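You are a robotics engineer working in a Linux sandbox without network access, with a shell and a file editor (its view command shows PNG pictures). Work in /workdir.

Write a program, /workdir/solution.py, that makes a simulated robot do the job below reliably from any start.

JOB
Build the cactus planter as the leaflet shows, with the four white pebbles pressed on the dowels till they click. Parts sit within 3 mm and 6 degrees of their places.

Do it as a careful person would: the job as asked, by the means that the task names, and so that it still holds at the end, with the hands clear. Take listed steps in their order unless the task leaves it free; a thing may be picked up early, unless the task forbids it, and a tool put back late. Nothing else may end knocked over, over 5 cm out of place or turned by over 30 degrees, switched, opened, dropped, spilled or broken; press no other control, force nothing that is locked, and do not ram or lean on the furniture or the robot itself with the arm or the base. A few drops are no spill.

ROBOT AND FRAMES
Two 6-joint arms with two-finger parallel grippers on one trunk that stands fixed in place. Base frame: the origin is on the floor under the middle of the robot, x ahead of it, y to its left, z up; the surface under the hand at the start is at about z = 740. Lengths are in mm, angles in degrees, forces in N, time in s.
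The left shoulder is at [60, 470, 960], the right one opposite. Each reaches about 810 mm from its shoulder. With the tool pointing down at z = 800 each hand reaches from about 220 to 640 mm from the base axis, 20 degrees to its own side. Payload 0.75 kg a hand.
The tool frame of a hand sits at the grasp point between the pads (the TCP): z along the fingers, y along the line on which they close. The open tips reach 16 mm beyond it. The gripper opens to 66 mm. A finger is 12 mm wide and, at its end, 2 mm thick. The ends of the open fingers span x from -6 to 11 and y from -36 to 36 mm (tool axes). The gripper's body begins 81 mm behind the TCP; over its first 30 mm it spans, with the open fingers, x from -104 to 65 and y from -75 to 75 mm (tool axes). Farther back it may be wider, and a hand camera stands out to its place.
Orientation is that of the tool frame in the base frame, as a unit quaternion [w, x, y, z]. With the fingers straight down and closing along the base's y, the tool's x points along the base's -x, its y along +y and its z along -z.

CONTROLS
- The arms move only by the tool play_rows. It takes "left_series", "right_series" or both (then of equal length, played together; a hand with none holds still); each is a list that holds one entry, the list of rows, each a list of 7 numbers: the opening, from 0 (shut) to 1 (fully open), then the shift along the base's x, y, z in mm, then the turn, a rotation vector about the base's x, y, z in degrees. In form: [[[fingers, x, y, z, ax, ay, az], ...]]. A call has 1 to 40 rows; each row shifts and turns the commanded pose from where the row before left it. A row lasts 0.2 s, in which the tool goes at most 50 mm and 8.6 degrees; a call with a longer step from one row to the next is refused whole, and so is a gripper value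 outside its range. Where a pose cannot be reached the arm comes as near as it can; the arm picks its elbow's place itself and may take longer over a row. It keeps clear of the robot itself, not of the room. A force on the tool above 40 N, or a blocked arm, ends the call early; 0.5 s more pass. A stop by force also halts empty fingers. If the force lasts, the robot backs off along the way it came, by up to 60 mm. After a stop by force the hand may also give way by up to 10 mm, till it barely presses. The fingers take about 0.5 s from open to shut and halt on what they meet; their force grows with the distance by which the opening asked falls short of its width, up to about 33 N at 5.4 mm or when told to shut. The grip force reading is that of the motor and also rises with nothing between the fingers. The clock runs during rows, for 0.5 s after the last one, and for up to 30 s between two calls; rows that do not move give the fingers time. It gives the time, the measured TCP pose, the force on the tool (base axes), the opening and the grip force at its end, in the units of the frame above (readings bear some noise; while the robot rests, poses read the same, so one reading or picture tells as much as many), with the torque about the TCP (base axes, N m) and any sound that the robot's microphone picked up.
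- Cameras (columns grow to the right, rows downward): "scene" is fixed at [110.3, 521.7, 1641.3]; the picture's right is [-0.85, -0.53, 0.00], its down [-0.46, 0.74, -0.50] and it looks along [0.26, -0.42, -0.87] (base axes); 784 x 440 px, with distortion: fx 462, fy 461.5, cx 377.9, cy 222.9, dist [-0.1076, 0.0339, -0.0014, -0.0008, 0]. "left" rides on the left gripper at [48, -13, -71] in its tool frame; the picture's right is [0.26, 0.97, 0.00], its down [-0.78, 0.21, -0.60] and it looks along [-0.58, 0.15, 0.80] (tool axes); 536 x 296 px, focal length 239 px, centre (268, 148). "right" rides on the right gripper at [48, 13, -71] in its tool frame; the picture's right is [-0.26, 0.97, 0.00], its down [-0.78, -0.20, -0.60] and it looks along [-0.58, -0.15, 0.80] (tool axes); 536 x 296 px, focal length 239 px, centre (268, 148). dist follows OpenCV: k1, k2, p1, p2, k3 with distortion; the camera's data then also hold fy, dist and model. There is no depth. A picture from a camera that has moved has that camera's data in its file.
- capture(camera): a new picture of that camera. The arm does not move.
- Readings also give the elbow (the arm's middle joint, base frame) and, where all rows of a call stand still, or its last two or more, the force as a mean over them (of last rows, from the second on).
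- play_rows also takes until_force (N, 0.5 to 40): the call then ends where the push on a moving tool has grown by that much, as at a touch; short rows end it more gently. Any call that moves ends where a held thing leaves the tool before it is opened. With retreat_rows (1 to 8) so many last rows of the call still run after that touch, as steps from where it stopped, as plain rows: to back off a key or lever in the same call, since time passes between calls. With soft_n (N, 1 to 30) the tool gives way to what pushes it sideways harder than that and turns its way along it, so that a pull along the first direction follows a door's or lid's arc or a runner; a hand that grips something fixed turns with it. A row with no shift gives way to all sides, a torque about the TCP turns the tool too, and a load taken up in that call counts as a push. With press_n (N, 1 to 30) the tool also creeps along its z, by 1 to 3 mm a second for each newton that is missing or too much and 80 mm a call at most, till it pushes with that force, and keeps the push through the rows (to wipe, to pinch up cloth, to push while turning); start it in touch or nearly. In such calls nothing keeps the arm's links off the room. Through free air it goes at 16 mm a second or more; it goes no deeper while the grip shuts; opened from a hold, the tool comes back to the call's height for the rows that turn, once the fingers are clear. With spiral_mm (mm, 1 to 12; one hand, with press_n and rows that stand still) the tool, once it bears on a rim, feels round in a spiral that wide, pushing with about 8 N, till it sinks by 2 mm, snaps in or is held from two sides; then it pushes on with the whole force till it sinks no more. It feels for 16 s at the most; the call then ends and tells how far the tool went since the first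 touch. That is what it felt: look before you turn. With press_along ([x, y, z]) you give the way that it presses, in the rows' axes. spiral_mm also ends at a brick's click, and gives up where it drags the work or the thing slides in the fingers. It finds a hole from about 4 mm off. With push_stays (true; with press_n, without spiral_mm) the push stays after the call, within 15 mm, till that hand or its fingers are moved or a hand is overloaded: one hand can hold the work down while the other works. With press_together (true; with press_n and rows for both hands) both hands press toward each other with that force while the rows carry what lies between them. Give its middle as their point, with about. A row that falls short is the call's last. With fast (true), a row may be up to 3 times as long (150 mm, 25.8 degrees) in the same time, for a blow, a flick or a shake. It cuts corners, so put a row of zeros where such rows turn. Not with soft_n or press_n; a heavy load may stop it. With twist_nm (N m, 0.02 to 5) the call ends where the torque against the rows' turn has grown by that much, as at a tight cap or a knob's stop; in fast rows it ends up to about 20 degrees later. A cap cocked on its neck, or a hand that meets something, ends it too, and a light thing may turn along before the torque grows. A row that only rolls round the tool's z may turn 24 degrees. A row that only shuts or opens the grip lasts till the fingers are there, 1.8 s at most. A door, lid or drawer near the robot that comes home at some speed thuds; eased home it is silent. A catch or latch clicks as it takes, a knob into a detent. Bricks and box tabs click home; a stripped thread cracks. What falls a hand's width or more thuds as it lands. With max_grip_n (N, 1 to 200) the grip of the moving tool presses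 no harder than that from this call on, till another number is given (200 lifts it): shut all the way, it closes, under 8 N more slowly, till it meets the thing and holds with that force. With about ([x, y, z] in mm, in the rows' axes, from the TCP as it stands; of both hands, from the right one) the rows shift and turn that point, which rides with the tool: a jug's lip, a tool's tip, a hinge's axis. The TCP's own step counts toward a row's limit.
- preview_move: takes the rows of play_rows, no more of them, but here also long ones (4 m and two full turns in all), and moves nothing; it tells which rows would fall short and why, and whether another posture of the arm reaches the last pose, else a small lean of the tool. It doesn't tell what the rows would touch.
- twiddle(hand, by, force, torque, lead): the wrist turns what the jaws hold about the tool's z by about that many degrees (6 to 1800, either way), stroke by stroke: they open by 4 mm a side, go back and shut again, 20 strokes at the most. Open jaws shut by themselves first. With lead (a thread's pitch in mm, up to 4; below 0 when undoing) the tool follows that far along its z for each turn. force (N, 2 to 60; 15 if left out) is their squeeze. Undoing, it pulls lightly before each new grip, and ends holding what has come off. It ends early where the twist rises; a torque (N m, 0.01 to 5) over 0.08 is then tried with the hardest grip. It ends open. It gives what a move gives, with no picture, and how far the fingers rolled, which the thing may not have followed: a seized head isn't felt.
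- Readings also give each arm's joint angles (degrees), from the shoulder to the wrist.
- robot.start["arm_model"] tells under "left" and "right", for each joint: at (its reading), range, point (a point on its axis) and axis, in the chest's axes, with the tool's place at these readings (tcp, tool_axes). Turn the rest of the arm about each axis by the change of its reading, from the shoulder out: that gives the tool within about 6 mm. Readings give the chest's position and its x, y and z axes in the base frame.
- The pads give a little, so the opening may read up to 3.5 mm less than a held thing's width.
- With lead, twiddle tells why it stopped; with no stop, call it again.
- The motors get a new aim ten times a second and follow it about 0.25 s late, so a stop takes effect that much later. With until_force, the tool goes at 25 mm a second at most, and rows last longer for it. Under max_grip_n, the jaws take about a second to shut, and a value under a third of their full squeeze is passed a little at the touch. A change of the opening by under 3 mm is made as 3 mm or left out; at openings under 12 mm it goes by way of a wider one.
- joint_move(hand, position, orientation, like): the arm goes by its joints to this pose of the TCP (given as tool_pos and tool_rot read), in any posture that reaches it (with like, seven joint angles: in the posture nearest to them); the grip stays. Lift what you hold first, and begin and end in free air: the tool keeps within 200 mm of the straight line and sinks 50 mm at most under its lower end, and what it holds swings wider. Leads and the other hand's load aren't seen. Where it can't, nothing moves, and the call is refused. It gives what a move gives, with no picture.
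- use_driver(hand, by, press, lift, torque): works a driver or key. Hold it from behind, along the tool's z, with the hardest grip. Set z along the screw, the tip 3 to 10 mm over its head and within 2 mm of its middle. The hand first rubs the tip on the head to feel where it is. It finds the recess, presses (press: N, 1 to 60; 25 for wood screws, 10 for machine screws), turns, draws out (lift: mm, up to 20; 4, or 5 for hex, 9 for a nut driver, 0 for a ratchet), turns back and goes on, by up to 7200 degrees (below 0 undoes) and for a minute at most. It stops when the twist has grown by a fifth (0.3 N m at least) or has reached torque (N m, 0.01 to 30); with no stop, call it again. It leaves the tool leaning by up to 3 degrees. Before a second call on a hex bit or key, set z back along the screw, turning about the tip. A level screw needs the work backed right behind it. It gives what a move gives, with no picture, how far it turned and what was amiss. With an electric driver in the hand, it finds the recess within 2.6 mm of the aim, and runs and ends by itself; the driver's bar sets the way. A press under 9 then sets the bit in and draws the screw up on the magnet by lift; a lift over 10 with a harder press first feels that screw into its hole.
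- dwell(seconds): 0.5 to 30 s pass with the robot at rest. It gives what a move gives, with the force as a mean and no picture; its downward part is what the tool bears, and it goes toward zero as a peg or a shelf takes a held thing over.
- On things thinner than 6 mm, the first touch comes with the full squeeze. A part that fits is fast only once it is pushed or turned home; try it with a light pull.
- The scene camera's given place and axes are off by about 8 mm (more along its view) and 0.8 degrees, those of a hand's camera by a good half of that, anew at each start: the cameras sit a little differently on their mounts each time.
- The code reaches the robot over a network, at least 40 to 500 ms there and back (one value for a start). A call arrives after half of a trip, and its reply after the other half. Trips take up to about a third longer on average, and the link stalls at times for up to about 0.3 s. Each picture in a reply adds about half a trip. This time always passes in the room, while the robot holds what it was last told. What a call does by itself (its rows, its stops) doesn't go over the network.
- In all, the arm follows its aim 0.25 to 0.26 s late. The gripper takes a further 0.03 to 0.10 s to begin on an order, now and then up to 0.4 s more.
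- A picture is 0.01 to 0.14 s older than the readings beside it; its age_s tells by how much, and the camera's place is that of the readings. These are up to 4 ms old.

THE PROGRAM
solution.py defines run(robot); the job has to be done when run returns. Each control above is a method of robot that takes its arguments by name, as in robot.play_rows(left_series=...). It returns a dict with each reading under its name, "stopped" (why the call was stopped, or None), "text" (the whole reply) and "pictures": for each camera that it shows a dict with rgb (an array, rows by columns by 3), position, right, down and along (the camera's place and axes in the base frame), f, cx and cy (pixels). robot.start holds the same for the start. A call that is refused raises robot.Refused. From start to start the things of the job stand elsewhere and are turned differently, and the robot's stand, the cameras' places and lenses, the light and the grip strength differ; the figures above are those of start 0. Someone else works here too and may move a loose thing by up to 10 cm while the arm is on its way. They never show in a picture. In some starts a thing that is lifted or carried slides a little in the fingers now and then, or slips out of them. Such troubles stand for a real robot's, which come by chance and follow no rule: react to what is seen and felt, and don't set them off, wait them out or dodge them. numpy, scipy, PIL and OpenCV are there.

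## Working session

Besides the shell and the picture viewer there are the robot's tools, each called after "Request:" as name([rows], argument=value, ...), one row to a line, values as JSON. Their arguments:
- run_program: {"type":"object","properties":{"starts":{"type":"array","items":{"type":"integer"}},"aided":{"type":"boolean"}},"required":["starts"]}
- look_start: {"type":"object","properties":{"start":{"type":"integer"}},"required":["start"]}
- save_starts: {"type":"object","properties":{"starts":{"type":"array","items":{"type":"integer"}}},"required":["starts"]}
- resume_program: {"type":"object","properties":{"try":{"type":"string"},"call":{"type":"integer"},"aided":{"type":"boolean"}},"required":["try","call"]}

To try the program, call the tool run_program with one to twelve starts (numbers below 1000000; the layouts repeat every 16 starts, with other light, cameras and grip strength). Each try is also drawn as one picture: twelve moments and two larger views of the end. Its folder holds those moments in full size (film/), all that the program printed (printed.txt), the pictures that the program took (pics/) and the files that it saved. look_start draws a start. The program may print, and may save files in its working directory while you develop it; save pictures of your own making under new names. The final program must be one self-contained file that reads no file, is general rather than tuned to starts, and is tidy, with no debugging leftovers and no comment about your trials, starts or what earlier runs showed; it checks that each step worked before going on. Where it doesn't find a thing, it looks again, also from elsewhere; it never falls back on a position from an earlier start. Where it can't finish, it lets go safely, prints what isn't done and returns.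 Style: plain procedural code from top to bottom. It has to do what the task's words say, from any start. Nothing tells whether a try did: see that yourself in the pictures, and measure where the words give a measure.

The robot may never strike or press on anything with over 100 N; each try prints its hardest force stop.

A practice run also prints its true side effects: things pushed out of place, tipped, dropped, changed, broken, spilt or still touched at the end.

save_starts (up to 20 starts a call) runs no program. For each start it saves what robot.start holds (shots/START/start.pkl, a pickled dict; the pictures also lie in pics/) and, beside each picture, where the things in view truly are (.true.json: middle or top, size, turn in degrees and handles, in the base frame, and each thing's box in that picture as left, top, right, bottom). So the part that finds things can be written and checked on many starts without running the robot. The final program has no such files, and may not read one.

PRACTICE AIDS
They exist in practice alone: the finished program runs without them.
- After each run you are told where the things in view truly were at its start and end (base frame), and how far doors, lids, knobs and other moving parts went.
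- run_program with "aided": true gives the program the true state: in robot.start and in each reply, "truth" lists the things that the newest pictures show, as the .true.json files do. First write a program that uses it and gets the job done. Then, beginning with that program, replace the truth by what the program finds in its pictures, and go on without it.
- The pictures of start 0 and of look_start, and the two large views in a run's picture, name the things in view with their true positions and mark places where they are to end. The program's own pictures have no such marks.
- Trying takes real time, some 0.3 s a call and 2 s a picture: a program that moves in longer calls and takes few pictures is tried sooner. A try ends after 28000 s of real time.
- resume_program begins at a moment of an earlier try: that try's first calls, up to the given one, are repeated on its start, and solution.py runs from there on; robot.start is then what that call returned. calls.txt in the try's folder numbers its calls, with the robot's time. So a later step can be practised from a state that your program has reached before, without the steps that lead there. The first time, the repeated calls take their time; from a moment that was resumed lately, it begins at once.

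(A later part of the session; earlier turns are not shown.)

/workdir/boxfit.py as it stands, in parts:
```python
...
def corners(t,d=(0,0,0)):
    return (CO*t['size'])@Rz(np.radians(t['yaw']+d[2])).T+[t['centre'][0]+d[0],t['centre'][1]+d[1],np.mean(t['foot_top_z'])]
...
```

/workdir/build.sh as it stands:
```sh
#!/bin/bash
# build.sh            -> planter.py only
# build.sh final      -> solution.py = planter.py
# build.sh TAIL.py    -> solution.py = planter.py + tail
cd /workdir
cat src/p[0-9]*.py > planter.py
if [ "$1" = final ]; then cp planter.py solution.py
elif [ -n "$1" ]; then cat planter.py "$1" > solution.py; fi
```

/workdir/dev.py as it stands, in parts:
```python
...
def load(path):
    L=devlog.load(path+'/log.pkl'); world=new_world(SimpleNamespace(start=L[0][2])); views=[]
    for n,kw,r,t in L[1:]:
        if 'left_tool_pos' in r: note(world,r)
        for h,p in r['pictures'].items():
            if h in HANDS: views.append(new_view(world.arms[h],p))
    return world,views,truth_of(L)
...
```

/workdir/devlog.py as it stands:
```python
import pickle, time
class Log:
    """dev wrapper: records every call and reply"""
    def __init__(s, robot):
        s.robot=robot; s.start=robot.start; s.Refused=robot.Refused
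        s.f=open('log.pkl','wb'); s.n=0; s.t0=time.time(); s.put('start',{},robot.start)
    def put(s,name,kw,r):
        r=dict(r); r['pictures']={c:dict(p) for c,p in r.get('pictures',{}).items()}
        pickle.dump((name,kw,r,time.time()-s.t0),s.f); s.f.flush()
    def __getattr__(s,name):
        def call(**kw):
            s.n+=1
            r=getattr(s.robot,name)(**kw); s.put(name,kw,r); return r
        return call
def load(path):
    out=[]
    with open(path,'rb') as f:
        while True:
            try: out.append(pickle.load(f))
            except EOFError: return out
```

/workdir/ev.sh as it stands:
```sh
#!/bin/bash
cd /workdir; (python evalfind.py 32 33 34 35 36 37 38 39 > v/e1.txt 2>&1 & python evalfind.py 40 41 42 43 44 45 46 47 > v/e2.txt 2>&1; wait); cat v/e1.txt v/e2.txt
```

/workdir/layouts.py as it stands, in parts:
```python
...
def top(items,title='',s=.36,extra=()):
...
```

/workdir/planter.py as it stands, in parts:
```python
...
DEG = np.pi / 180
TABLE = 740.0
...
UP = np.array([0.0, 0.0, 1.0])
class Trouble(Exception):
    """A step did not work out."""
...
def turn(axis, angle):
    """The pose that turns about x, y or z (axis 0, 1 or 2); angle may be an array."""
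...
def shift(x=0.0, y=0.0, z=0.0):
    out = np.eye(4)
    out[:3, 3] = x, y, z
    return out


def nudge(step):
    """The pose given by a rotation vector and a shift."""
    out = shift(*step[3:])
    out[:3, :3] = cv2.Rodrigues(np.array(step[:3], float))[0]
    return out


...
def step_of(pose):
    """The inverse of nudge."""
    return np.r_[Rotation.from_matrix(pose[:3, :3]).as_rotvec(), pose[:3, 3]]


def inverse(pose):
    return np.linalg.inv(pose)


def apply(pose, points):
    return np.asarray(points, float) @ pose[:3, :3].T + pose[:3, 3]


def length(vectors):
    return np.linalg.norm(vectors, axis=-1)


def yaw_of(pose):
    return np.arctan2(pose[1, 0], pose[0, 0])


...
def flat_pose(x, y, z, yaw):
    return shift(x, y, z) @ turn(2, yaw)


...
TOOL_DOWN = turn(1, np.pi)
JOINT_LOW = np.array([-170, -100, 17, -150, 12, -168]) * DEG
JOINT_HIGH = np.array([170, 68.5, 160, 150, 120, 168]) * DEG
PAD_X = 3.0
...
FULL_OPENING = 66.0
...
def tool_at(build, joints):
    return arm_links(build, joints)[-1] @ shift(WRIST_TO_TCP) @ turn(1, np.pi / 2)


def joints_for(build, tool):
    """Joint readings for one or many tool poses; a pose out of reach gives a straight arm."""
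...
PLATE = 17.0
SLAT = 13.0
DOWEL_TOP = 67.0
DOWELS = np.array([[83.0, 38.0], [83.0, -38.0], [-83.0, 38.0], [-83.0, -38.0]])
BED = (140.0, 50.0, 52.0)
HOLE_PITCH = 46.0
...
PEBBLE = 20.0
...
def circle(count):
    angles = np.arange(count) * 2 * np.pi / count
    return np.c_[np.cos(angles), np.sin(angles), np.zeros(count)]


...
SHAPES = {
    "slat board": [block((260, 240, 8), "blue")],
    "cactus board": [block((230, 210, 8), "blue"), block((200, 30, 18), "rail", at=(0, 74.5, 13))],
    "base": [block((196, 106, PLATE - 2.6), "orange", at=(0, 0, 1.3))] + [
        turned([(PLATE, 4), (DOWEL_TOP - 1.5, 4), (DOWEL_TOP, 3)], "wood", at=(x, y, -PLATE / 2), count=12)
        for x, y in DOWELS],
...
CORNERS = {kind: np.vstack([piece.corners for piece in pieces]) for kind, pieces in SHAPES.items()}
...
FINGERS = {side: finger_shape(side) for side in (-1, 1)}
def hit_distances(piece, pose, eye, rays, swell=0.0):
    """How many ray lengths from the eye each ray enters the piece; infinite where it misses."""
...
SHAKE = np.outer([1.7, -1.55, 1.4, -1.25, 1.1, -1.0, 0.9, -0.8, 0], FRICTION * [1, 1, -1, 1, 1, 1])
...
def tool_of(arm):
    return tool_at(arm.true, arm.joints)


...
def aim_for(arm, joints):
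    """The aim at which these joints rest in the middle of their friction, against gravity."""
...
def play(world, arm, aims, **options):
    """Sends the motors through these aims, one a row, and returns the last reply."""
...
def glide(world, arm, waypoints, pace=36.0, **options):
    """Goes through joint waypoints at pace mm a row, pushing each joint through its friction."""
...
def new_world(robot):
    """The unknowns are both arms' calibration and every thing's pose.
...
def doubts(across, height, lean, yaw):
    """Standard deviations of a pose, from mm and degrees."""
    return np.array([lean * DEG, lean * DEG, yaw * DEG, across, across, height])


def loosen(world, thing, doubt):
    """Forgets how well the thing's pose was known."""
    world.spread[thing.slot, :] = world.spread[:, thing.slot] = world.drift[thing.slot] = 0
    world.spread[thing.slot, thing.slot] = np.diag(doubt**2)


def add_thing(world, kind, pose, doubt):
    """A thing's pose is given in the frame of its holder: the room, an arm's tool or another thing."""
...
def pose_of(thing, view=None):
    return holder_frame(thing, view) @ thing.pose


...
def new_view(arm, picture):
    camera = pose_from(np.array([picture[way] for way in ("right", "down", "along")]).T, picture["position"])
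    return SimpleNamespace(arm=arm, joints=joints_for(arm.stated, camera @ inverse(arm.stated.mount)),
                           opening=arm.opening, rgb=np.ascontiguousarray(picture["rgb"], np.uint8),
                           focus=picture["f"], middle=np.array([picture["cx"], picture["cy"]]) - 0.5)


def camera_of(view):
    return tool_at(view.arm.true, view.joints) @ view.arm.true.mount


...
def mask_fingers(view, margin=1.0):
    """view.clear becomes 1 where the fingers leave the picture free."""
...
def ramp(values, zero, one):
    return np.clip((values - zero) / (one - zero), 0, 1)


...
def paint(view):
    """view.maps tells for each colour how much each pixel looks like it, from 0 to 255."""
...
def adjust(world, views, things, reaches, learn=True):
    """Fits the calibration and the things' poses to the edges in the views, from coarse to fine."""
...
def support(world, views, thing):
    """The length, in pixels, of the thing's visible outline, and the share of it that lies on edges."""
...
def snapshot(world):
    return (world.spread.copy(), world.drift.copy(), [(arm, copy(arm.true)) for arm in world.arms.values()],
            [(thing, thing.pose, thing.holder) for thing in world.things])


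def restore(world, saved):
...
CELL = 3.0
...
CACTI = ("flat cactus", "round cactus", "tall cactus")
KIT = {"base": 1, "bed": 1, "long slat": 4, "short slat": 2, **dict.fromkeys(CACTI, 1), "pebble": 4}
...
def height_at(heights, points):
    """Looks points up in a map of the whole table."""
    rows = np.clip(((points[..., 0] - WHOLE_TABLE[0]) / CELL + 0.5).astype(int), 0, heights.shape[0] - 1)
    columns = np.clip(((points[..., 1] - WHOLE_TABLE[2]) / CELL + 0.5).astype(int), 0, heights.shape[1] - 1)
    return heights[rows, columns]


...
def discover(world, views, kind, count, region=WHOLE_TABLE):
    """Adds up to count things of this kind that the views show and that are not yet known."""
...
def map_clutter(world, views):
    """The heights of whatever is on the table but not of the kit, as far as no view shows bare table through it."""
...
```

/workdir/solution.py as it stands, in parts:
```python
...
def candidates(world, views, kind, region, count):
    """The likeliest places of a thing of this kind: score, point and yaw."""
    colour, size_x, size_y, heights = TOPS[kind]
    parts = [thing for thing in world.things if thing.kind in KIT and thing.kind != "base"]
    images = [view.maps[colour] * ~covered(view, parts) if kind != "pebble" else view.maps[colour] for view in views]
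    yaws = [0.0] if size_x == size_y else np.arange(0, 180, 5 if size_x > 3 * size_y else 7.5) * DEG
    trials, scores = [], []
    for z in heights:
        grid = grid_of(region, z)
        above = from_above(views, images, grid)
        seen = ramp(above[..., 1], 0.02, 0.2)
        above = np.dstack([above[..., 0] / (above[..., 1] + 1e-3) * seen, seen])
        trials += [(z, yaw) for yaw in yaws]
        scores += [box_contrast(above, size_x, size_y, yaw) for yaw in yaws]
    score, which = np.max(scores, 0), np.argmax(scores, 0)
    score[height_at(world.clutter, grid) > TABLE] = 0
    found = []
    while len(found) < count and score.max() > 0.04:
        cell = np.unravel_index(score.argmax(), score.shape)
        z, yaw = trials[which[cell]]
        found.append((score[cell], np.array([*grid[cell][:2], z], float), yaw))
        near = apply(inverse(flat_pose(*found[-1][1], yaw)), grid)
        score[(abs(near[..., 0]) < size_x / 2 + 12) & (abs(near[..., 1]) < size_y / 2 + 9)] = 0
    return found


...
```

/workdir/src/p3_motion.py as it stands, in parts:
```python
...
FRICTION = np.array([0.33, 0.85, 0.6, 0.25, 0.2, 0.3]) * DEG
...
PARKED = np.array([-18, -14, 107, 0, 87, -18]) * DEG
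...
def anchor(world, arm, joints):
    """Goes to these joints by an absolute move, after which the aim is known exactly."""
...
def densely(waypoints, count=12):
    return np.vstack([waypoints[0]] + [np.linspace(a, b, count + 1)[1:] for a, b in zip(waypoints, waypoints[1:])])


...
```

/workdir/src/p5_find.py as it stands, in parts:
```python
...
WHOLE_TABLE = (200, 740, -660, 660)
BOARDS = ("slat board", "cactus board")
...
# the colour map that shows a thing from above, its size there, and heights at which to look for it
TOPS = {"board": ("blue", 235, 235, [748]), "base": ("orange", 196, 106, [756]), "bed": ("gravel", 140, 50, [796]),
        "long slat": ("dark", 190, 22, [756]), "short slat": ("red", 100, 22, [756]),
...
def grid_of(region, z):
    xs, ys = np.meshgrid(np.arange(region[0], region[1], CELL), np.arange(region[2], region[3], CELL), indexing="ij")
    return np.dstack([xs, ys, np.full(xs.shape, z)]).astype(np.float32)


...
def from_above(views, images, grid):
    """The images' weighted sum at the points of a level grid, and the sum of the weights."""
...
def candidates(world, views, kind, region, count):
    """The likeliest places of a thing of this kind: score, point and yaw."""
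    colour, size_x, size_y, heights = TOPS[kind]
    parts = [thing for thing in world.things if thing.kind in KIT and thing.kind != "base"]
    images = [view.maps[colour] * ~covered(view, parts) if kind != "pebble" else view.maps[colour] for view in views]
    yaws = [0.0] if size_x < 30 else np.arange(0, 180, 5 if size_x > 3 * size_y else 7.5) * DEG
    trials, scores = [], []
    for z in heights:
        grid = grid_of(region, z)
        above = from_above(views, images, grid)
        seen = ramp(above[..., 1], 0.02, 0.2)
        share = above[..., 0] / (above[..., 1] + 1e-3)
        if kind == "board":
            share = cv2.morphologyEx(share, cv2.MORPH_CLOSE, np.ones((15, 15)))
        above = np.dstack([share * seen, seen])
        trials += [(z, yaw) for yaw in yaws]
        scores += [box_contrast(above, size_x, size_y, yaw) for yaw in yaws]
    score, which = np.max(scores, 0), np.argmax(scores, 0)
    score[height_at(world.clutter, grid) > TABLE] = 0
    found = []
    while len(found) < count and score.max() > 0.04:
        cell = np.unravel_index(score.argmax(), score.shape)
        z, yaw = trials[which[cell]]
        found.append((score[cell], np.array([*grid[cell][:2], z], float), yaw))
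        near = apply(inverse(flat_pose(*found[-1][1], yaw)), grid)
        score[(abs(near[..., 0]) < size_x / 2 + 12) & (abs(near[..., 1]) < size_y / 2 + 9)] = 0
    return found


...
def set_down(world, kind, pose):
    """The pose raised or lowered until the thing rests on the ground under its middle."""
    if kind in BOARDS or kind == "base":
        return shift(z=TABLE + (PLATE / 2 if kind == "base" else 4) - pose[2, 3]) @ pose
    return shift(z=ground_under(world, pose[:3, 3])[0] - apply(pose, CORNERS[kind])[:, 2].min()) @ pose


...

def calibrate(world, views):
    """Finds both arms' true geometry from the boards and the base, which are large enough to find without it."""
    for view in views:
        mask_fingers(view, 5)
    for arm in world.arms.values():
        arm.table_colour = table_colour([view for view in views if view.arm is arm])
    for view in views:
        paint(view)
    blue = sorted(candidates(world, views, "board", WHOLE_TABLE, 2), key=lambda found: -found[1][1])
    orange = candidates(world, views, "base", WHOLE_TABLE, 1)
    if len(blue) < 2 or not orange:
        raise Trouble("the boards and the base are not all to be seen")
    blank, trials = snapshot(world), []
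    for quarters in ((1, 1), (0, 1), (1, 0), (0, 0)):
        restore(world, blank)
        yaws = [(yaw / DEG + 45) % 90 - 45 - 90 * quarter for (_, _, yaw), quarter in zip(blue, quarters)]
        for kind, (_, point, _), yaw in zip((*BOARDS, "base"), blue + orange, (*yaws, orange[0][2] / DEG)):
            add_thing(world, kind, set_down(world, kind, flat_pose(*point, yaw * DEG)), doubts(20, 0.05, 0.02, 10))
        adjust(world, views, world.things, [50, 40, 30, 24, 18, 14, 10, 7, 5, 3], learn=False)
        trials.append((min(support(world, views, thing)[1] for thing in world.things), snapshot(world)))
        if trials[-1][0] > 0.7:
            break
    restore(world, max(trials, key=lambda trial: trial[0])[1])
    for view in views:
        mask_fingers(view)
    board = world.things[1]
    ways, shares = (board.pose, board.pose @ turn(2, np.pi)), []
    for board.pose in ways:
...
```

View /workdir/v/a.png

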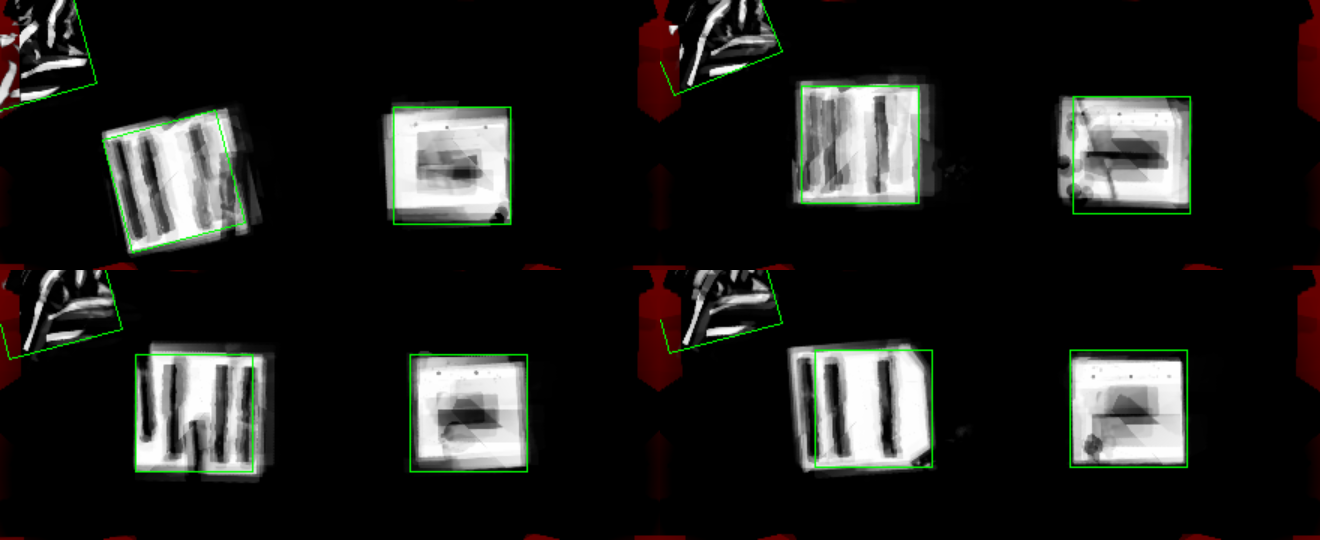

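```bash
cd /workdir && python - <<'EOF'
s=open('src/p5_find.py').read()
s=s.replace('''TOPS = {"board": ("blue", 235, 235, [748]), "base"''','''TOPS = {"base"''')
s=s.replace('''        share = above[..., 0] / (above[..., 1] + 1e-3)
        if kind == "board":
            share = cv2.morphologyEx(share, cv2.MORPH_CLOSE, np.ones((15, 15)))
        above = np.dstack([share * seen, seen])
''','''        above = np.dstack([above[..., 0] / (above[..., 1] + 1e-3) * seen, seen])
''')
s=s.replace('''def calibrate(world, views):''','''def blue_patches(views):
    """The middles of the two largest blue patches, the left one first, with yaws of at most 45 degrees."""
    grid = grid_of(WHOLE_TABLE, TABLE + 8)
    above = from_above(views, [view.maps["blue"] for view in views], grid)
    blue = above[..., 0] / (above[..., 1] + 0.02)
    filled = cv2.morphologyEx(blue, cv2.MORPH_CLOSE, np.ones((15, 15))) > 0.5
    labels = cv2.connectedComponents(cv2.morphologyEx(filled.astype(np.uint8), cv2.MORPH_OPEN, np.ones((21, 21))))[1]
    found = []
    for _ in BOARDS:
        mean = cv2.blur(blue, (75, 75), borderType=cv2.BORDER_CONSTANT) * (labels > 0)
        cell = np.unravel_index(mean.argmax(), mean.shape)
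        if mean[cell] < 0.25:
            raise Trouble("the two boards are not to be seen")
        patch = (labels == labels[cell]) & (length(grid - grid[cell]) < 195)
        middle, _, angle = cv2.minAreaRect(np.ascontiguousarray(grid[patch][:, :2]))
        found.append((np.array([*middle, TABLE]), ((angle + 45) % 90 - 45) * DEG))
        blue[patch] = labels[patch] = 0
    return sorted(found, key=lambda patch: -patch[0][1])


def calibrate(world, views):''')
i=s.index("    blue = sorted(candidates("); j=s.index("        adjust(world, views, world.things, [50,")
s=s[:i]+'''    orange = candidates(world, views, "base", WHOLE_TABLE, 1)
    if not orange:
        raise Trouble("the base is not to be seen")
    places = blue_patches(views) + [orange[0][1:]]
    blank, trials = snapshot(world), []
    for quarters in ((1, 1, 0), (0, 1, 0), (1, 0, 0), (0, 0, 0)):
        restore(world, blank)
        for kind, (point, yaw), quarter in zip((*BOARDS, "base"), places, quarters):
            pose = set_down(world, kind, flat_pose(*point, yaw - quarter * np.pi / 2))
            add_thing(world, kind, pose, doubts(20, 0.05, 0.02, 10))
'''+s[j:]
open('src/p5_find.py','w').write(s)
EOF
./build.sh; ./ev.sh | cut -c1-330
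```

```text
32 cpu 3+9[0.81] rms 0.54 off [-3.  -1.9 -0.1] [] 0 ['pebble e0.2 lean94/0 yaw37 z0.8 sh0.73 sc0.48']
33 cpu 3+8[0.84] rms 3.57 off [ 3.6 -2.6 -0. ] [] 0 ['bed e14.0 lean0/0 yaw1 z-0.7 sh0.52 sc0.49', 'flat cactus e2.0 lean0/0 yaw2 z0.0 sh0.83 sc0.35', 'pebble e0.4 lean93/0 yaw35 z0.7 sh0.78 sc0.36']
34 cpu 3+9[0.78] rms 1.81 off [-6.9  0.8  0.5] [] 0 ['long slat e2.2 lean2/0 yaw0 z-0.5 sh0.98 sc0.86', 'long slat e2.6 lean1/0 yaw0 z-0.5 sh0.99 sc0.89', 'short slat e2.6 lean9/9 yaw0 z-0.5 sh0.96 sc0.85', 'round cactus e2.6 lean0/0 yaw1 z-0.4 sh0.86 sc0.74', 'pebble e2.6 lean98/0 yaw-45 z0.8 sh0.54 sc0.47', 'slat board e2.1 le
35 cpu 3+10[0.84] rms 0.88 off [-4.1 -2.7 -0.2] [] 0 ['tall cactus e2.2 lean0/0 yaw5 z0.2 sh0.80 sc0.51', 'pebble e0.6 lean95/0 yaw-61 z0.5 sh0.69 sc0.49']
36 cpu 3+9[0.85] rms 0.69 off [-3.8  0.6  0.3] [] 0 ['pebble e0.8 lean94/0 yaw-19 z1.0 sh0.66 sc0.52']
37 cpu 3+10[0.78] rms 1.44 off [-1.9 -2.3 -0.4] [] 0 ['long slat e1.8 lean1/0 yaw0 z-0.2 sh0.95 sc0.81', 'short slat e1.8 lean0/0 yaw-0 z0.2 sh0.85 sc0.76', 'flat cactus e2.0 lean0/0 yaw0 z-0.4 sh0.75 sc0.50', 'pebble e2.6 lean0/0 yaw1 z-0.1 sh0.67 sc0.51', 'pebble e1.9 lean0/0 yaw69 z-0.5 sh0.67 sc0.49', 'pebble e0.8 lean92/0 y
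38 cpu 3+9[0.8] rms 1.36 off [-3.   0.9  0.1] [] 0 ['short slat e1.9 lean14/15 yaw0 z-0.6 sh0.92 sc0.85', 'bed e1.8 lean0/0 yaw-0 z-0.9 sh0.63 sc0.63', 'tall cactus e2.2 lean0/0 yaw6 z0.1 sh0.72 sc0.56', 'pebble e1.5 lean92/9 yaw3 z0.1 sh0.68 sc0.43', 'pebble e0.8 lean92/0 yaw-23 z-0.5 sh0.55 sc0.49', 'pebble e0.7 lean104/0 yaw8
39 cpu 3+10[0.79] rms 1.37 off [-8.6  3.   0.1] [] 0 ['long slat e2.2 lean1/0 yaw0 z-0.3 sh0.98 sc0.79', 'pebble e1.5 lean94/0 yaw77 z0.4 sh0.66 sc0.48', 'pebble e1.9 lean0/0 yaw-15 z-0.2 sh0.73 sc0.50', 'slat board e1.9 lean0/0 yaw0 z0.0 sh1.00 sc1.00']
40 cpu 3+10[0.82] rms 1.25 off [-2.1  2.9  0.4] [] 0 ['round cactus e2.4 lean0/0 yaw66 z-0.5 sh0.76 sc0.65', 'pebble e1.9 lean0/0 yaw45 z-0.4 sh0.79 sc0.51']
41 cpu 3+8[0.83] rms 0.73 off [-5.9 -5.2 -0.6] [] 0 ['pebble e0.5 lean96/0 yaw-53 z0.1 sh0.71 sc0.47']
42 cpu 3+10[0.8] rms 1.39 off [ 1.2 -2.3 -0.2] [] 0 ['round cactus e1.9 lean0/0 yaw3 z-0.8 sh0.77 sc0.61', 'flat cactus e2.2 lean0/0 yaw-3 z-1.0 sh0.70 sc0.39', 'pebble e0.9 lean89/0 yaw-48 z0.4 sh0.63 sc0.44', 'slat board e2.7 lean0/0 yaw-0 z0.0 sh1.00 sc1.00']
43 cpu 3+10[0.81] rms 0.69 off [0.9 0.8 0. ] [] 0 ['pebble e0.5 lean92/0 yaw24 z0.5 sh0.61 sc0.45']
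44 cpu 3+10[0.81] rms 0.90 off [-6.3  2.9  0.2] [] 0 []
45 cpu 3+10[0.8] rms 1.55 off [-2.9 -1.8 -0.4] [] 0 ['long slat e1.9 lean1/0 yaw0 z0.4 sh0.96 sc0.84', 'long slat e2.2 lean9/10 yaw-0 z0.1 sh0.85 sc0.58', 'tall cactus e2.4 lean0/0 yaw-5 z0.4 sh0.77 sc0.50', 'slat board e2.8 lean0/0 yaw0 z0.1 sh1.00 sc1.00']
46 cpu 3+8[0.82] rms 0.92 off [-0.5 -0.2 -0.1] [] 0 ['short slat e2.0 lean2/0 yaw0 z-0.2 sh0.90 sc0.81', 'pebble e0.2 lean90/0 yaw23 z1.2 sh0.69 sc0.49']
47 cpu 3+9[0.78] rms 1.22 off [-2.2 -0.4  0.1] [] 0 ['long slat e2.5 lean9/10 yaw-0 z-0.3 sh0.80 sc0.72', 'flat cactus e1.8 lean0/0 yaw-0 z-0.5 sh0.78 sc0.33', 'pebble e2.2 lean0/0 yaw26 z-0.3 sh0.70 sc0.48', 'pebble e0.3 lean88/0 yaw-78 z-0.3 sh0.59 sc0.47']
```

```bash
cd /workdir
cat >> src/p3_motion.py <<'EOF'


def line(arm, start, end):
    """Joint waypoints on the straight way between two tool poses."""
    move, spin = end[:3, 3] - start[:3, 3], step_of(end @ inverse(start))[:3]
    shares = np.linspace(0, 1, int(max(length(move) / 12, length(spin) / (4 * DEG))) + 2)[1:]
    tools = np.array([nudge(np.r_[spin * share, 0, 0, 0]) @ start for share in shares])
    tools[:, :3, 3] = start[:3, 3] + np.outer(shares, move)
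    return np.clip(joints_for(arm.true, tools), JOINT_LOW - DEG, JOINT_HIGH + DEG)


def slide(world, arm, tool, pace=10.0):
    return glide(world, arm, line(arm, tool_of(arm), tool), pace)


def settle(world, arm, tool, tolerance=1.0):
    """Shakes the joints free of their friction until the tool rests at this pose, and learns their sag."""
    joints = joints_for(arm.true, tool)
    for _ in range(4):
        play(world, arm, aim_for(arm, joints) + SHAKE)
        error = joints - arm.joints
        arm.trim = np.clip(arm.trim + 0.6 * error, -2.5 * DEG, 2.5 * DEG)
        off = tool_of(arm)[:3, 3] - tool[:3, 3]
        if length(off * [1, 1, 0.5]) < tolerance:
            return
    if length(off) > 6:
        raise Trouble(f"the {arm.hand} arm does not get where it should")


def set_opening(world, arm, opening, **options):
    arm.order = min(opening, FULL_OPENING)
    return play(world, arm, [arm.aim] * 3, **options)
EOF
cat > src/p6_plan.py <<'EOF'


# ---------------------------------------------------------------- room for the hand

def box_points(xs, ys, zs):
    """Points on the front and the sides of a box in the tool frame."""
    front = [[x, y, zs[0]] for x in np.linspace(*xs) for y in np.linspace(*ys)]
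    return np.array(front + [[x, y, z] for x, y, _ in front for z in zs[1:] if x in xs[:2] or y in ys[:2]])


BODY_POINTS = np.vstack([box_points((-104, 65, 9), (-75, 75, 8), (-81, -111)),
                         box_points((30, 70, 3), (-36, 36, 4), (-66,)),
                         box_points((-55, 55, 3), (-55, 55, 3), (-150, -200, -240))])
FINGER_POINTS = np.vstack([piece.points[::2] for piece in FINGERS[1]] + [FINGERS[1][0].corners])


def finger_points(opening):
    one = FINGER_POINTS + [0, opening / 2, 0]
    return np.vstack([one, one * [1, -1, 1]])


def height_map(world, without=()):
    """The height of the table and of all that lies on it."""
    grid = grid_of(WHOLE_TABLE, TABLE).astype(float)
    heights = np.broadcast_to(world.clutter, grid.shape[:2]).astype(np.float32)
    for thing in world.things:
        if any(thing is other for other in without):
            continue
        pose = pose_of(thing)
        near = length(grid[..., :2] - pose[:2, 3]) < length(CORNERS[thing.kind]).max() + CELL
        eye = pose[:3, 3] + 1e5 * UP
        for piece in SHAPES[thing.kind]:
            tops = eye[2] + hit_distances(piece, pose, eye, grid[near] - eye, 0.01) * (TABLE - eye[2])
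            heights[near] = np.maximum(heights[near], tops)
    return heights


def widened(heights, cells):
    return cv2.dilate(heights, cv2.getStructuringElement(cv2.MORPH_ELLIPSE, (2 * cells + 1,) * 2))


def headroom(heights, tools, points):
    """For each tool pose, the least height of these tool points over the map."""
    places = points @ np.swapaxes(tools[:, :3, :3], 1, 2) + tools[:, None, :3, 3]
    return (places[..., 2] - height_at(heights, places)).min(1)


def crowding(maps, tools, width):
    """A cost for how close the hand comes to the surroundings while it holds or frees a thing this wide."""
    around, everything = maps
    fingers = np.vstack([finger_points(width), finger_points(min(width + 2 * SPARE, FULL_OPENING))])
    body = headroom(widened(everything, 3), tools, BODY_POINTS)
    cost = np.where(body > 3, 2 * ramp(body, 18, 3), np.inf)
    for cells, penalty in ((3, 0.7), (2, 1.5), (1, 4), (0, np.inf)):
        cost[headroom(widened(around, cells), tools, fingers) < 1] += penalty
    return cost


def strain(arm, tools):
    """A cost for how near to its limits the arm comes at these tool poses."""
    joints = joints_for(arm.true, tools)
    margins = np.minimum(joints - JOINT_LOW, JOINT_HIGH - joints)
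    cost = 1.5 * (ramp(margins, np.array([30, 7, 28, 110, 25, 30]) * DEG, 0) ** 2).sum(-1)
    crammed = length(tools[..., :2, 3] - 100 * tools[..., :2, 2] - arm.true.shoulder[:2, 3])
    return np.where((margins.min(-1) > 0) & (crammed > 160), cost + 3 * ramp(crammed, 240, 160), np.inf)


# ---------------------------------------------------------------- grasps

SPARE = 8.0
TILTS = np.arange(-56, 57, 7) * DEG


def pinches(thing):
    """Where the thing may be pinched: point and closing line in its own frame, width and cost."""
    pose, kind = pose_of(thing), thing.kind
    up = pose[2, :3]
    if kind.endswith("slat"):
        spots = (0, -22, 22, -44, 44) if kind == "long slat" else (0, -15, 15)
        return [((x, 0, 0), (0, 1, 0), 22, abs(x) / 18) for x in spots]
    if kind == "bed":
        return [((x, 0, BED[2] / 2 - 3), (0, 1, 0), BED[1], abs(x) / 10) for x in (0, -15, 15)]
    if kind == "base":
        return [((x, y, DOWEL_TOP - 30), way, 8, 0) for x, y in DOWELS for way in circle(24)[:12]]
    ways = circle(24)[:12] if abs(up[2]) > 0.93 else [np.cross(up, UP) / length(up[:2])]
    widths = [np.ptp(SHAPES[kind][0].corners @ way) for way in ways]
    slant = 5 if kind == "flat cactus" else 0.7 if kind in CACTI else 0
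    return [((0, 0, 0), way, width, slant * abs(way[0]) ** 1.5) for way, width in zip(ways, widths)]


def grasps(world, thing):
    """Tool poses from which the thing can be pinched, with their pinches and costs."""
    pose = pose_of(thing)
    tools, choices, costs = [], [], []
    for point, way, width, cost in pinches(thing):
        centre, closing = apply(pose, point), pose[:3, :3] @ way
        heading, roll = np.arctan2(closing[1], closing[0]), np.arcsin(closing[2])
        roll = np.clip(roll, -ROLL_LIMIT, ROLL_LIMIT) * (abs(roll) > 8 * DEG)
        for flip in (0, np.pi):
            frames = turn(2, heading - np.pi / 2) @ turn(0, roll) @ turn(2, flip) @ turn(1, TILTS) @ TOOL_DOWN
            frames[:, :3, 3] = centre - frames[:, :3, :3] @ [PAD_X, 0, 7]
            fingers = finger_points(width + 2 * SPARE)
            lowest = (fingers @ frames[:, 2, :3].T).min(0) + frames[:, 2, 3]
            floor = centre[2] - (3.5 if thing.kind.endswith("slat") else 7.5 if thing.kind != "base" else 12)
            frames[:, 2, 3] += np.maximum(floor - lowest, 0)
            tools.append(frames)
            choices += [SimpleNamespace(point=np.array(point, float), way=np.array(way, float), width=width)] * len(TILTS)
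            liked = -28 * DEG if thing.kind in CACTI else 0
            costs.append(cost + ((TILTS - liked) / (30 * DEG)) ** 2)
    return np.concatenate(tools), choices, np.concatenate(costs)


ROLL_LIMIT = 12 * DEG


def best_way(world, thing, goals, goal_costs):
    """The cheapest way to take the thing and bring it to one of the goal poses, or None."""
    maps = height_map(world, [thing]), height_map(world)
    tools, choices, costs = grasps(world, thing)
    width = max(choice.width for choice in choices)
    costs = costs + crowding(maps, tools, width)
    holds = inverse(pose_of(thing)) @ tools
    best = None
    for arm in world.arms.values():
        first = costs + strain(arm, tools)
        usable = np.flatnonzero(np.isfinite(first))
        ends = goals[None] @ holds[usable, None]
        totals = first[usable, None] + goal_costs + strain(arm, ends)
        for i, j in zip(*np.unravel_index(np.argsort(totals, None)[:400], totals.shape)):
            pass
    return best
EOF
python - <<'EOF'
import sys; sys.path.insert(0,'/workdir')
from planter import *
for t in (-28,28):
    T=turn(1,t*DEG)@TOOL_DOWN; print(t, apply(T,[48,0,-71]).round(1))
EOF
```

```text
-28 [-75.7   0.   40.2]
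28 [-9.   0.  85.2]
```

```bash
cd /workdir && python - <<'EOF'
s=open('src/p3_motion.py').read()
s=s.replace('''def set_opening(''','''def inch(world, arm, tool, rows=1):
    """A small exact step. A joint that already leans that way keeps its lead, which is its true friction."""
    joints = joints_for(arm.true, tool)
    heading = np.sign(joints - arm.joints) * (abs(joints - arm.joints) > 0.06 * FRICTION)
    lead = arm.aim - aim_for(arm, arm.joints)
    lead = np.where(lead * heading > 0.7 * FRICTION, lead, 0.8 * heading * FRICTION)
    aims = aim_for(arm, np.linspace(arm.joints, joints, rows + 1)[1:]) + lead
    return play(world, arm, [*aims, aims[-1]])


def set_opening(''')
open('src/p3_motion.py','w').write(s)
s=open('src/p6_plan.py').read()
s=s[:s.index("SPARE = 8.0")]+'''SPARE = 8.0
TILTS = np.arange(-56, 57, 7) * DEG
MOST_ROLL = 12 * DEG


def pinches(thing):
    """Where the thing may be pinched: point and closing line in its own frame, width, depth of the tips, cost."""
    kind, up = thing.kind, pose_of(thing)[2, :3]
    if kind.endswith("slat"):
        spots = (0, -22, 22, -44, 44) if kind == "long slat" else (0, -15, 15)
        return [((x, 0, 0), (0, 1, 0), 22, 3.5 + 8 * max(abs(up[1]) - 0.1, 0), abs(x) / 18) for x in spots]
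    if kind == "bed":
        return [((x, 0, BED[2] / 2 - 4), (0, 1, 0), BED[1], 6.5, abs(x) / 10) for x in (0, -15, 15)]
    if kind == "base":
        return [((x, y, 30), way, 8, 15, 0) for x, y in DOWELS for way in circle(24)[:12]]
    ways = circle(24)[:12] if abs(up[2]) > 0.93 else [np.cross(up, UP) / length(up[:2])]
    slant = 5 if kind == "flat cactus" else 0.7 if kind in CACTI else 0
    return [((0, 0, 0), way, np.ptp(SHAPES[kind][0].corners @ way), 10 if kind in CACTI else 7.5,
             slant * abs(way[0]) ** 1.5) for way in ways]


def grasps(world, thing, maps):
    """Poses of the tool that pinches the thing; holds are the same in the frame of the thing once it is gripped."""
    pose = pose_of(thing)
    ground = widened(maps[0], 1)
    parts = []
    for point, way, width, depth, cost in pinches(thing):
        centre, closing = apply(pose, point), pose[:3, :3] @ way
        across = shift(*centre) @ turn(2, np.arctan2(closing[1], closing[0]) - np.pi / 2)
        roll = np.arcsin(closing[2])
        rolled = across @ turn(0, np.clip(roll, -MOST_ROLL, MOST_ROLL) * (abs(roll) > 9 * DEG))
        gripped = rolled @ turn(0, -roll) @ inverse(across) @ pose
        tools = np.concatenate([rolled @ turn(2, flip) @ turn(1, TILTS) for flip in (0, np.pi)])
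        tools = tools @ TOOL_DOWN @ shift(-PAD_X, 0, -2)
        fingers = finger_points(min(width + 2 * SPARE, FULL_OPENING))
        tips = (fingers @ tools[:, 2, :3].T).min(0) + tools[:, 2, 3]
        rise = np.maximum(np.maximum(centre[2] - depth - tips, 2.5 - headroom(ground, tools, fingers)), 0)
        tools[:, 2, 3] += rise
        shallow = ramp(centre[2] - tips - rise, min(depth, 7), 0.3 * depth)
        tilts = np.tile(TILTS, 2) + 25 * DEG * (thing.kind in CACTI)
        costs = np.where(shallow < 1, cost + 3 * shallow + (tilts / (30 * DEG)) ** 2, np.inf)
        parts.append((tools, inverse(gripped) @ tools, np.tile(point, (len(tools), 1)), np.full(len(tools), width), costs))
    tools, holds, points, widths, costs = map(np.concatenate, zip(*parts))
    return SimpleNamespace(tools=tools, holds=holds, points=points, widths=widths,
                           costs=costs + crowding(maps, tools, widths.max()))


def best_ending(arm, around, holds, costs, width, goals, goal_costs):
    """The least cost of bringing a thing, held in one of these ways, to a goal; with that hold's and goal's number."""
    ends = goals[None] @ holds[:, None]
    totals = (costs[:, None] + goal_costs + strain(arm, ends)).ravel()
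    best = (np.inf, 0, 0)
    for some in np.array_split(np.argsort(totals), len(totals) // 150 + 1):
        if totals[some[0]] >= best[0]:
            break
        full = totals[some] + crowding((around, around), ends.reshape(-1, 4, 4)[some], width)
        best = min(best, (full.min(), *divmod(some[full.argmin()], len(goals))))
    return best


def best_way(world, thing, goals, goal_costs):
    """The cheapest way to take the thing and bring it to one of the goal poses; its cost may be infinite."""
    maps = height_map(world, [thing]), height_map(world)
    options = grasps(world, thing, maps)
    way = SimpleNamespace(thing=thing, cost=np.inf)
    for arm in world.arms.values():
        detour = length(joints_for(arm.true, options.tools) - arm.joints)
        costs = options.costs + strain(arm, options.tools) + 0.1 * detour
        usable = np.flatnonzero(np.isfinite(costs))
        if len(usable):
            cost, i, j = best_ending(arm, maps[0], options.holds[usable], costs[usable], options.widths.max(), goals, goal_costs)
            if cost < way.cost:
                i = usable[i]
                way = SimpleNamespace(thing=thing, cost=cost, arm=arm, tool=options.tools[i], hold=options.holds[i],
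                                      point=options.points[i], width=options.widths[i], goal=goals[j])
    return way


# ---------------------------------------------------------------- where the parts belong

def seat(stage, kind, x, y, z, yaw=0.0):
    return SimpleNamespace(stage=stage, kind=kind, pose=flat_pose(x, y, z + PLATE / 2, yaw), thing=None)


def leaflet():
    """The seats of all parts in the frame of the base."""
    x, y = DOWELS[0]
    seats = [seat(0, "long slat", 0, side * y, 0.5 * SLAT) for side in (-1, 1)]
    seats += [seat(1, "short slat", side * x, 0, 1.5 * SLAT, np.pi / 2) for side in (-1, 1)]
    seats += [seat(2, "long slat", 0, side * y, 2.5 * SLAT) for side in (-1, 1)]
    seats += [seat(3, "pebble", *dowel, 3 * SLAT + PEBBLE / 2) for dowel in DOWELS]
    seats += [seat(4, "bed", 0, 0, BED[2] / 2)]
    for place, kind in enumerate(("round cactus", "tall cactus", "flat cactus")):
        seats.append(seat(5, kind, (place - 1) * HOLE_PITCH, 0, BED[2] - SHAPES[kind][0].corners[:, 2].min()))
    return seats


def likenesses(kind):
    """The turns after which a thing looks the same, or nearly so at a cost."""
    if kind.endswith("slat"):
        return np.array([turn(2, yaw) @ turn(0, roll) for yaw in (0, np.pi) for roll in (0, np.pi)]), np.zeros(4)
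    if kind in ("bed", "base", "flat cactus"):
        return turn(2, [0, np.pi]), np.zeros(2)
    yaws = np.arange(24) * 15 * DEG
    return turn(2, yaws), (kind != "pebble") * 6.0 * (abs(np.sin(yaws)) > 0.01)


def goals_at(kind, poses):
    turns, costs = likenesses(kind)
    return np.concatenate([pose @ turns for pose in poses]), np.tile(costs, len(poses))
'''
open('src/p6_plan.py','w').write(s)
EOF
cat > src/p7_do.py <<'EOF'


# ---------------------------------------------------------------- getting about and looking

SURVEY = DEG * np.array([
    [-10, 10, 102, 26, 97, -10], [13, 3, 94, 10, 104, 0], [15, 26, 83, -1, 100, 46], [-22, 20, 84, 44, 71, 105],
    [-12, 8, 87, 36, 66, 134], [30, 35, 43, 31, 109, 47], [44, 33, 54, 35, 84, 59], [43, 45, 54, 33, 48, 38],
    [67, 20, 64, 1, 96, 48], [66, 28, 82, -39, 78, -116], [34, 34, 72, -34, 60, -140], [55, 35, 58, -28, 63, -111],
    [37, 49, 30, -10, 82, -149], [-8, 22, 75, -8, 86, -111]])


def raised(pose, height):
    return shift(z=height) @ pose


def route(world, arm, joints):
    """Joint waypoints to there that keep the hand and its load over everything: up, across and down."""
    heights = widened(height_map(world, [arm.held]), 4)
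    points = [BODY_POINTS, finger_points(arm.opening)]
    if arm.held:
        points.append(apply(arm.held.pose, np.vstack([piece.points[::3] for piece in SHAPES[arm.held.kind]])))
    points = np.vstack(points)
    start, end = tool_at(arm.true, np.array([arm.joints, joints]))
    rises = np.maximum(14 - headroom(heights, np.array([start, end]), points), 0)
    for extra in range(0, 200, 15):
        level = min(start[2, 3] + rises[0], end[2, 3] + rises[1]) + extra
        up, down = (raised(tool, max(rise, level - tool[2, 3])) for tool, rise in zip((start, end), rises))
        first, last = line(arm, start, up), line(arm, end, down)
        across = tool_at(arm.true, densely([first[-1], last[-1]], 50))
        if (headroom(heights, across, points) > 12).all():
            break
    return [*first, *last[::-1], joints]


def travel(world, arm, joints):
    for other in world.arms.values():
        if other is not arm and length(other.joints - PARKED) > 10 * DEG:
            glide(world, other, route(world, other, PARKED))
    arm.trim = np.zeros(6)
    reply = glide(world, arm, route(world, arm, joints), pace=28.0 if arm.held else 36.0)
    if reply["stopped"]:
        raise Trouble(f"the {arm.hand} arm was stopped on its way")


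def travel_to(world, arm, tool):
    travel(world, arm, np.clip(joints_for(arm.true, tool), JOINT_LOW, JOINT_HIGH))


def snap(world, arm):
    view = new_view(arm, world.robot.capture(camera=arm.hand)["pictures"][arm.hand])
    arm.joints = view.joints
    return view


def look(world, arm):
    view = snap(world, arm)
    mask_fingers(view)
    paint(view)
    return view


def first_survey(world):
    for arm in world.arms.values():
        anchor(world, arm, arm.joints - np.array([0, 5, 0, 0, 0, 0]) * DEG)
        glide(world, arm, [PARKED])
    views = []
    for arm in world.arms.values():
        for joints in SURVEY:
            glide(world, arm, [joints])
            views.append(snap(world, arm))
        glide(world, arm, [PARKED])
    calibrate(world, views)
    world.base = world.things[2]
    for kind, count in KIT.items():
        if kind == "pebble":
            map_clutter(world, views)
        discover(world, views, kind, count - (kind == "base"))
    adjust(world, views, world.things[3:], [3, 2])
    return views


def refit(world, views, doubted, slack):
    """Fits things that may have shifted by slack mm; returns for each the share of its outline that was found."""
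    for thing, doubt in doubted:
        loosen(world, thing, doubt)
    things = [thing for thing, _ in doubted]
    scale = max(view.focus / length(camera_of(view)[:3, 3] - pose_of(thing)[:3, 3]) for view in views for thing in things)
    reaches = [reach for reach in slack * scale * 0.6 ** np.arange(5) if reach > 4]
    adjust(world, views, things, reaches + [3.9, 3, 2])
    return [support(world, views, thing)[1] for thing in things]


def look_pose(world, tool, distance):
    """A tool pose this far back from the given one, and clear of everything."""
    back = tool @ shift(z=-distance)
    points = np.vstack([BODY_POINTS, finger_points(FULL_OPENING)])
    return raised(back, max(0, 18 - headroom(widened(height_map(world), 4), back[None], points)[0]))
EOF
cat > tail_exp.py <<'EOF'

def run(robot):
    import sys,pickle; sys.path.insert(0,'/workdir'); import devlog
    np.set_printoptions(precision=1,suppress=True,linewidth=200)
    robot=devlog.Log(robot)
    world=new_world(robot); first_survey(world); base=world.base
    pickle.dump((world.arms,world.things,world.spread,world.clutter),open('w0.pkl','wb'))
    goal=shift(-90,0,0)@base.pose@turn(2,-20*DEG)
    way=best_way(world,base,goal[None],np.zeros(1)); arm=way.arm
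    print('way',arm.hand,way.cost,way.point,joints_for(arm.true,way.tool)/DEG)
    travel_to(world,arm,look_pose(world,way.tool,70)); v=look(world,arm); p0=base.pose
    print(refit(world,[v],[(base,doubts(4,.1,.05,3))],6),(base.pose-p0)[:3,3])
    tool=base.pose@way.hold
    set_opening(world,arm,26); travel_to(world,arm,raised(tool,40)); settle(world,arm,raised(tool,40)); v=look(world,arm)
    def off(t): return step_of(inverse(t)@tool_of(arm))*np.r_[[1/DEG]*3,1,1,1]
    print('hover',off(raised(tool,40)))
    slide(world,arm,raised(tool,10)); print('slide',off(raised(tool,10)))
    for h in (5,2,0,0,0): inch(world,arm,raised(tool,h)); print(h,off(raised(tool,h)))
    look(world,arm); r=set_opening(world,arm,0); print('width',arm.opening,r[arm.hand+'_gripper_force'],off(tool)); look(world,arm)
    for h in (10,25,40):
        r=slide(world,arm,raised(tool,h)); print('lift',h,off(raised(tool,h)),r[arm.hand+'_ft_force']); look(world,arm); robot.capture(camera='scene')
    end=goal@way.hold
    slide(world,arm,raised(end,40)); look(world,arm); robot.capture(camera='scene'); slide(world,arm,end); inch(world,arm,end); print(off(end)); look(world,arm)
    set_opening(world,arm,30); slide(world,arm,raised(end,70)); v=look(world,arm); base.pose=goal
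    print(refit(world,[v],[(base,doubts(8,.1,.05,5))],10),(base.pose-goal)[:3,3],(yaw_of(base.pose)-yaw_of(goal))/DEG)
    travel(world,arm,PARKED)
EOF
./build.sh tail_exp.py && cat > t.py <<'EOF'
from dev import *
def saved(s):
    world=new_world(SimpleNamespace(start=devlog.load(glob.glob(f'runs/00[78]_start{s}')[0]+'/log.pkl')[0][2]))
    world.arms,world.things,world.spread,world.clutter=pickle.load(open(f'v/w{s}.pkl','rb')); world.base=world.things[2]
    for a in world.arms.values(): a.joints=PARKED.copy()
    return world
for s in (32,35,36,39):
    world=saved(s); base=world.base; t0=time.time()
    goal=shift(-90,0,0)@base.pose@turn(2,-20*DEG)
    way=best_way(world,base,goal[None],np.zeros(1)); arm=way.arm
    print('way',arm.hand,way.cost,way.point,joints_for(arm.true,way.tool)/DEG,time.time()-t0)
    r=route(world,arm,joints_for(arm.true,look_pose(world,way.tool,70))); print(len(r),time.time()-t0)
EOF
python t.py
```

```text
way left 0.23820476814888444 [83. 38. 30.] [ 35.39  55.69  53.57   3.88  64.89 -13.61] 0.2646956443786621
3 0.3520662784576416
way left 0.1526062590044733 [ 83. -38.  30.] [ 32.34  44.29  76.19   3.08  59.99 -12.94] 0.20886445045471191
3 0.2953765392303467
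way left 0.1598147735213785 [-83.  38.  30.] [ 38.07  45.43  74.01   0.34  62.85 -11.9 ] 0.20747947692871094
3 0.2940540313720703
way left 0.20231187456498667 [ 83. -38.  30.] [ 48.43  58.82  47.35  -0.19  74.5  -20.61] 0.20533514022827148
3 0.2938706874847412
```

Request:
run_program(starts=[36,40])

```text
start 36: the program ran to its end; ended at 191 s after 99 calls; force stops 0; side effects: none; picture: runs/009_start36/film.png
truly, at the start (base frame, mm): planter base middle [545.0, 134.0, 774.0], turned -168.0 degrees; long slat middle [460.0, 261.0, 754.0], turned 0.0 degrees; long slat middle [460.0, 313.0, 754.0], turned 0.0 degrees; long slat middle [460.0, 417.0, 754.0], turned 0.0 degrees; long slat middle [469.0, 479.0, 754.0], turned -9.0 degrees; short slat middle [297.0, 311.0, 746.0], turned 72.0 degrees; short slat middle [625.0, 294.0, 746.0], turned -81.0 degrees; gravel bed middle [457.0, -175.0, 774.0], turned -90.0 degrees; round pebble cactus middle [328.0, -245.0, 765.0], turned -46.0 degrees; tall pebble cactus middle [578.0, -67.0, 775.0], turned 162.0 degrees; flat pebble cactus middle [586.0, -257.0, 771.0], turned -47.0 degrees; pebble finial middle [373.0, 172.0, 750.0], turned -10.0 degrees; pebble finial middle [339.0, -332.0, 750.0], turned 130.0 degrees; pebble finial middle [530.0, 8.0, 750.0], turned -27.0 degrees; pebble finial middle [669.0, -263.0, 750.0], turned -91.0 degrees; slat board middle [460.0, 365.0, 744.0], turned -90.0 degrees
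truly, at the end (base frame, mm): planter base middle [518.0, 147.0, 774.0], turned -174.0 degrees; long slat middle [460.0, 261.0, 754.0], turned 0.0 degrees; long slat middle [460.0, 313.0, 754.0], turned 0.0 degrees; long slat middle [460.0, 417.0, 754.0], turned 0.0 degrees; long slat middle [469.0, 479.0, 754.0], turned -9.0 degrees; short slat middle [297.0, 311.0, 746.0], turned 72.0 degrees; short slat middle [625.0, 294.0, 746.0], turned -81.0 degrees; gravel bed middle [457.0, -175.0, 774.0], turned -90.0 degrees; tall pebble cactus middle [578.0, -67.0, 775.0], turned 162.0 degrees; pebble finial middle [373.0, 172.0, 750.0], turned -10.0 degrees; pebble finial middle [530.0, 8.0, 750.0], turned -27.0 degrees; slat board middle [460.0, 365.0, 744.0], turned -90.0 degrees
way left 0.15996141227281446 [-83.  38.  30.] [ 38.1  45.4  74.    0.3  62.8 -11.9]
[np.float64(0.8773889389891321)] [ 0.6 -0.4 -0. ]
hover [0.2 0.4 0.2 1.2 0.1 2. ]
slide [-0.  -0.1 -0.1 -0.5  0.3 -1.2]
5 [-0.1 -0.6 -0.2 -1.7  0.6 -1.9]
2 [ 0.1  0.3  0.   0.9 -0.1  1.6]
0 [-0.3 -0.4  0.  -1.6  1.1 -0.4]
0 [ 0.2  0.1 -0.1 -0.1 -0.1 -0.3]
0 [-0.1  0.2 -0.2  1.5  1.   1.8]
width 7.2 33.1 [-0.1  0.2 -0.2  1.7  0.   1.8]
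lift 10 [ 0.1  0.1 -0.4  0.6 -0.2  1.6] [0.7, -1.4, -2.3]
lift 25 [-0.2 -0.6 -0.1 -2.2  0.2 -2.7] [3.4, -2.2, -0.5]
lift 40 [-0.1 -0.3 -0.1 -1.5  0.3 12.1] [1.2, -1.0, -1.6]
[-0.2  0.1 -0.1 -0.4 -0.5  1.2]
[np.float64(0.3263392369625791)] [-0.9  5.7 -0. ] 12.574533770475846

start 40: the program ran to its end; ended at 179 s after 99 calls; force stops 0; side effects: none; picture: runs/009_start40/film.png
truly, at the start (base frame, mm): planter base middle [560.0, -17.0, 774.0], turned -73.0 degrees; long slat middle [482.0, 158.0, 754.0], turned 8.0 degrees; long slat middle [475.0, 209.0, 754.0], turned 8.0 degrees; long slat middle [460.0, 312.0, 754.0], turned 8.0 degrees; long slat middle [453.0, 364.0, 754.0], turned 8.0 degrees; short slat middle [374.0, 55.0, 746.0], turned -26.0 degrees; short slat middle [484.0, 510.0, 746.0], turned -151.0 degrees; gravel bed middle [457.0, -275.0, 774.0], turned -90.0 degrees; round pebble cactus middle [563.0, -342.0, 773.0], turned -7.0 degrees; tall pebble cactus middle [337.0, -361.0, 775.0], turned -113.0 degrees; flat pebble cactus middle [592.0, -277.0, 771.0], turned -126.0 degrees; pebble finial middle [364.0, -23.0, 750.0], turned -42.0 degrees; pebble finial middle [621.0, -174.0, 750.0], turned 74.0 degrees; pebble finial middle [377.0, -506.0, 750.0], turned -91.0 degrees; pebble finial middle [446.0, -464.0, 750.0], turned -45.0 degrees; slat board middle [467.0, 261.0, 744.0], turned -82.0 degrees
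truly, at the end (base frame, mm): planter base middle [485.0, -28.0, 774.0], turned -104.0 degrees; long slat middle [482.0, 158.0, 754.0], turned 8.0 degrees; long slat middle [475.0, 209.0, 754.0], turned 8.0 degrees; long slat middle [460.0, 312.0, 754.0], turned 8.0 degrees; long slat middle [453.0, 364.0, 754.0], turned 8.0 degrees; short slat middle [374.0, 55.0, 746.0], turned -26.0 degrees; short slat middle [484.0, 510.0, 746.0], turned -151.0 degrees; gravel bed middle [457.0, -275.0, 774.0], turned -90.0 degrees; round pebble cactus middle [563.0, -342.0, 773.0], turned -7.0 degrees; flat pebble cactus middle [592.0, -277.0, 771.0], turned -126.0 degrees; pebble finial middle [364.0, -23.0, 750.0], turned -42.0 degrees; pebble finial middle [621.0, -174.0, 750.0], turned 74.0 degrees; pebble finial middle [377.0, -506.0, 750.0], turned -91.0 degrees; pebble finial middle [446.0, -464.0, 750.0], turned -45.0 degrees; cactus board middle [460.0, -275.0, 753.0], turned -90.0 degrees
way right 0.26103154185271327 [-83.  38.  30.] [ 35.3  61.   43.    4.3  67.8 -11. ]
[np.float64(0.9334309009916326)] [-0.4 -0.6  0. ]
hover [-0.   0.3 -0.1  2.7  0.1  2.5]
slide [-0.1 -0.3  0.1 -0.9  0.6  0.6]
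5 [-0.1 -0.   0.1 -0.7  0.6 -1.5]
2 [ 0.3 -0.4 -0.  -1.3 -1.6 -2.5]
0 [ 0.1 -0.2 -0.  -1.  -1.1 -3.4]
0 [-0.3  0.9  0.   3.8  1.   5. ]
0 [ 0.  -0.7  0.1 -2.7 -0.7 -0.7]
width 7.4 32.8 [ 0.3 -1.  -0.1 -3.8 -1.  -1.7]
lift 10 [-0.1 -0.3  0.  -1.3  0.9  0.1] [7.6, 6.0, -1.8]
lift 25 [0.1 0.2 0.1 0.7 0.4 0.6] [-2.6, -1.5, -2.0]
lift 40 [-0.   0.2 -0.1 -0.1  0.1  2.4] [8.3, 6.4, -3.0]
[ 0.  -0.5  0.1 -1.9  0.5 -2.8]
[np.float64(0.9031419813248538)] [ 14.4 -10.2   0. ] -11.355330534122201
```

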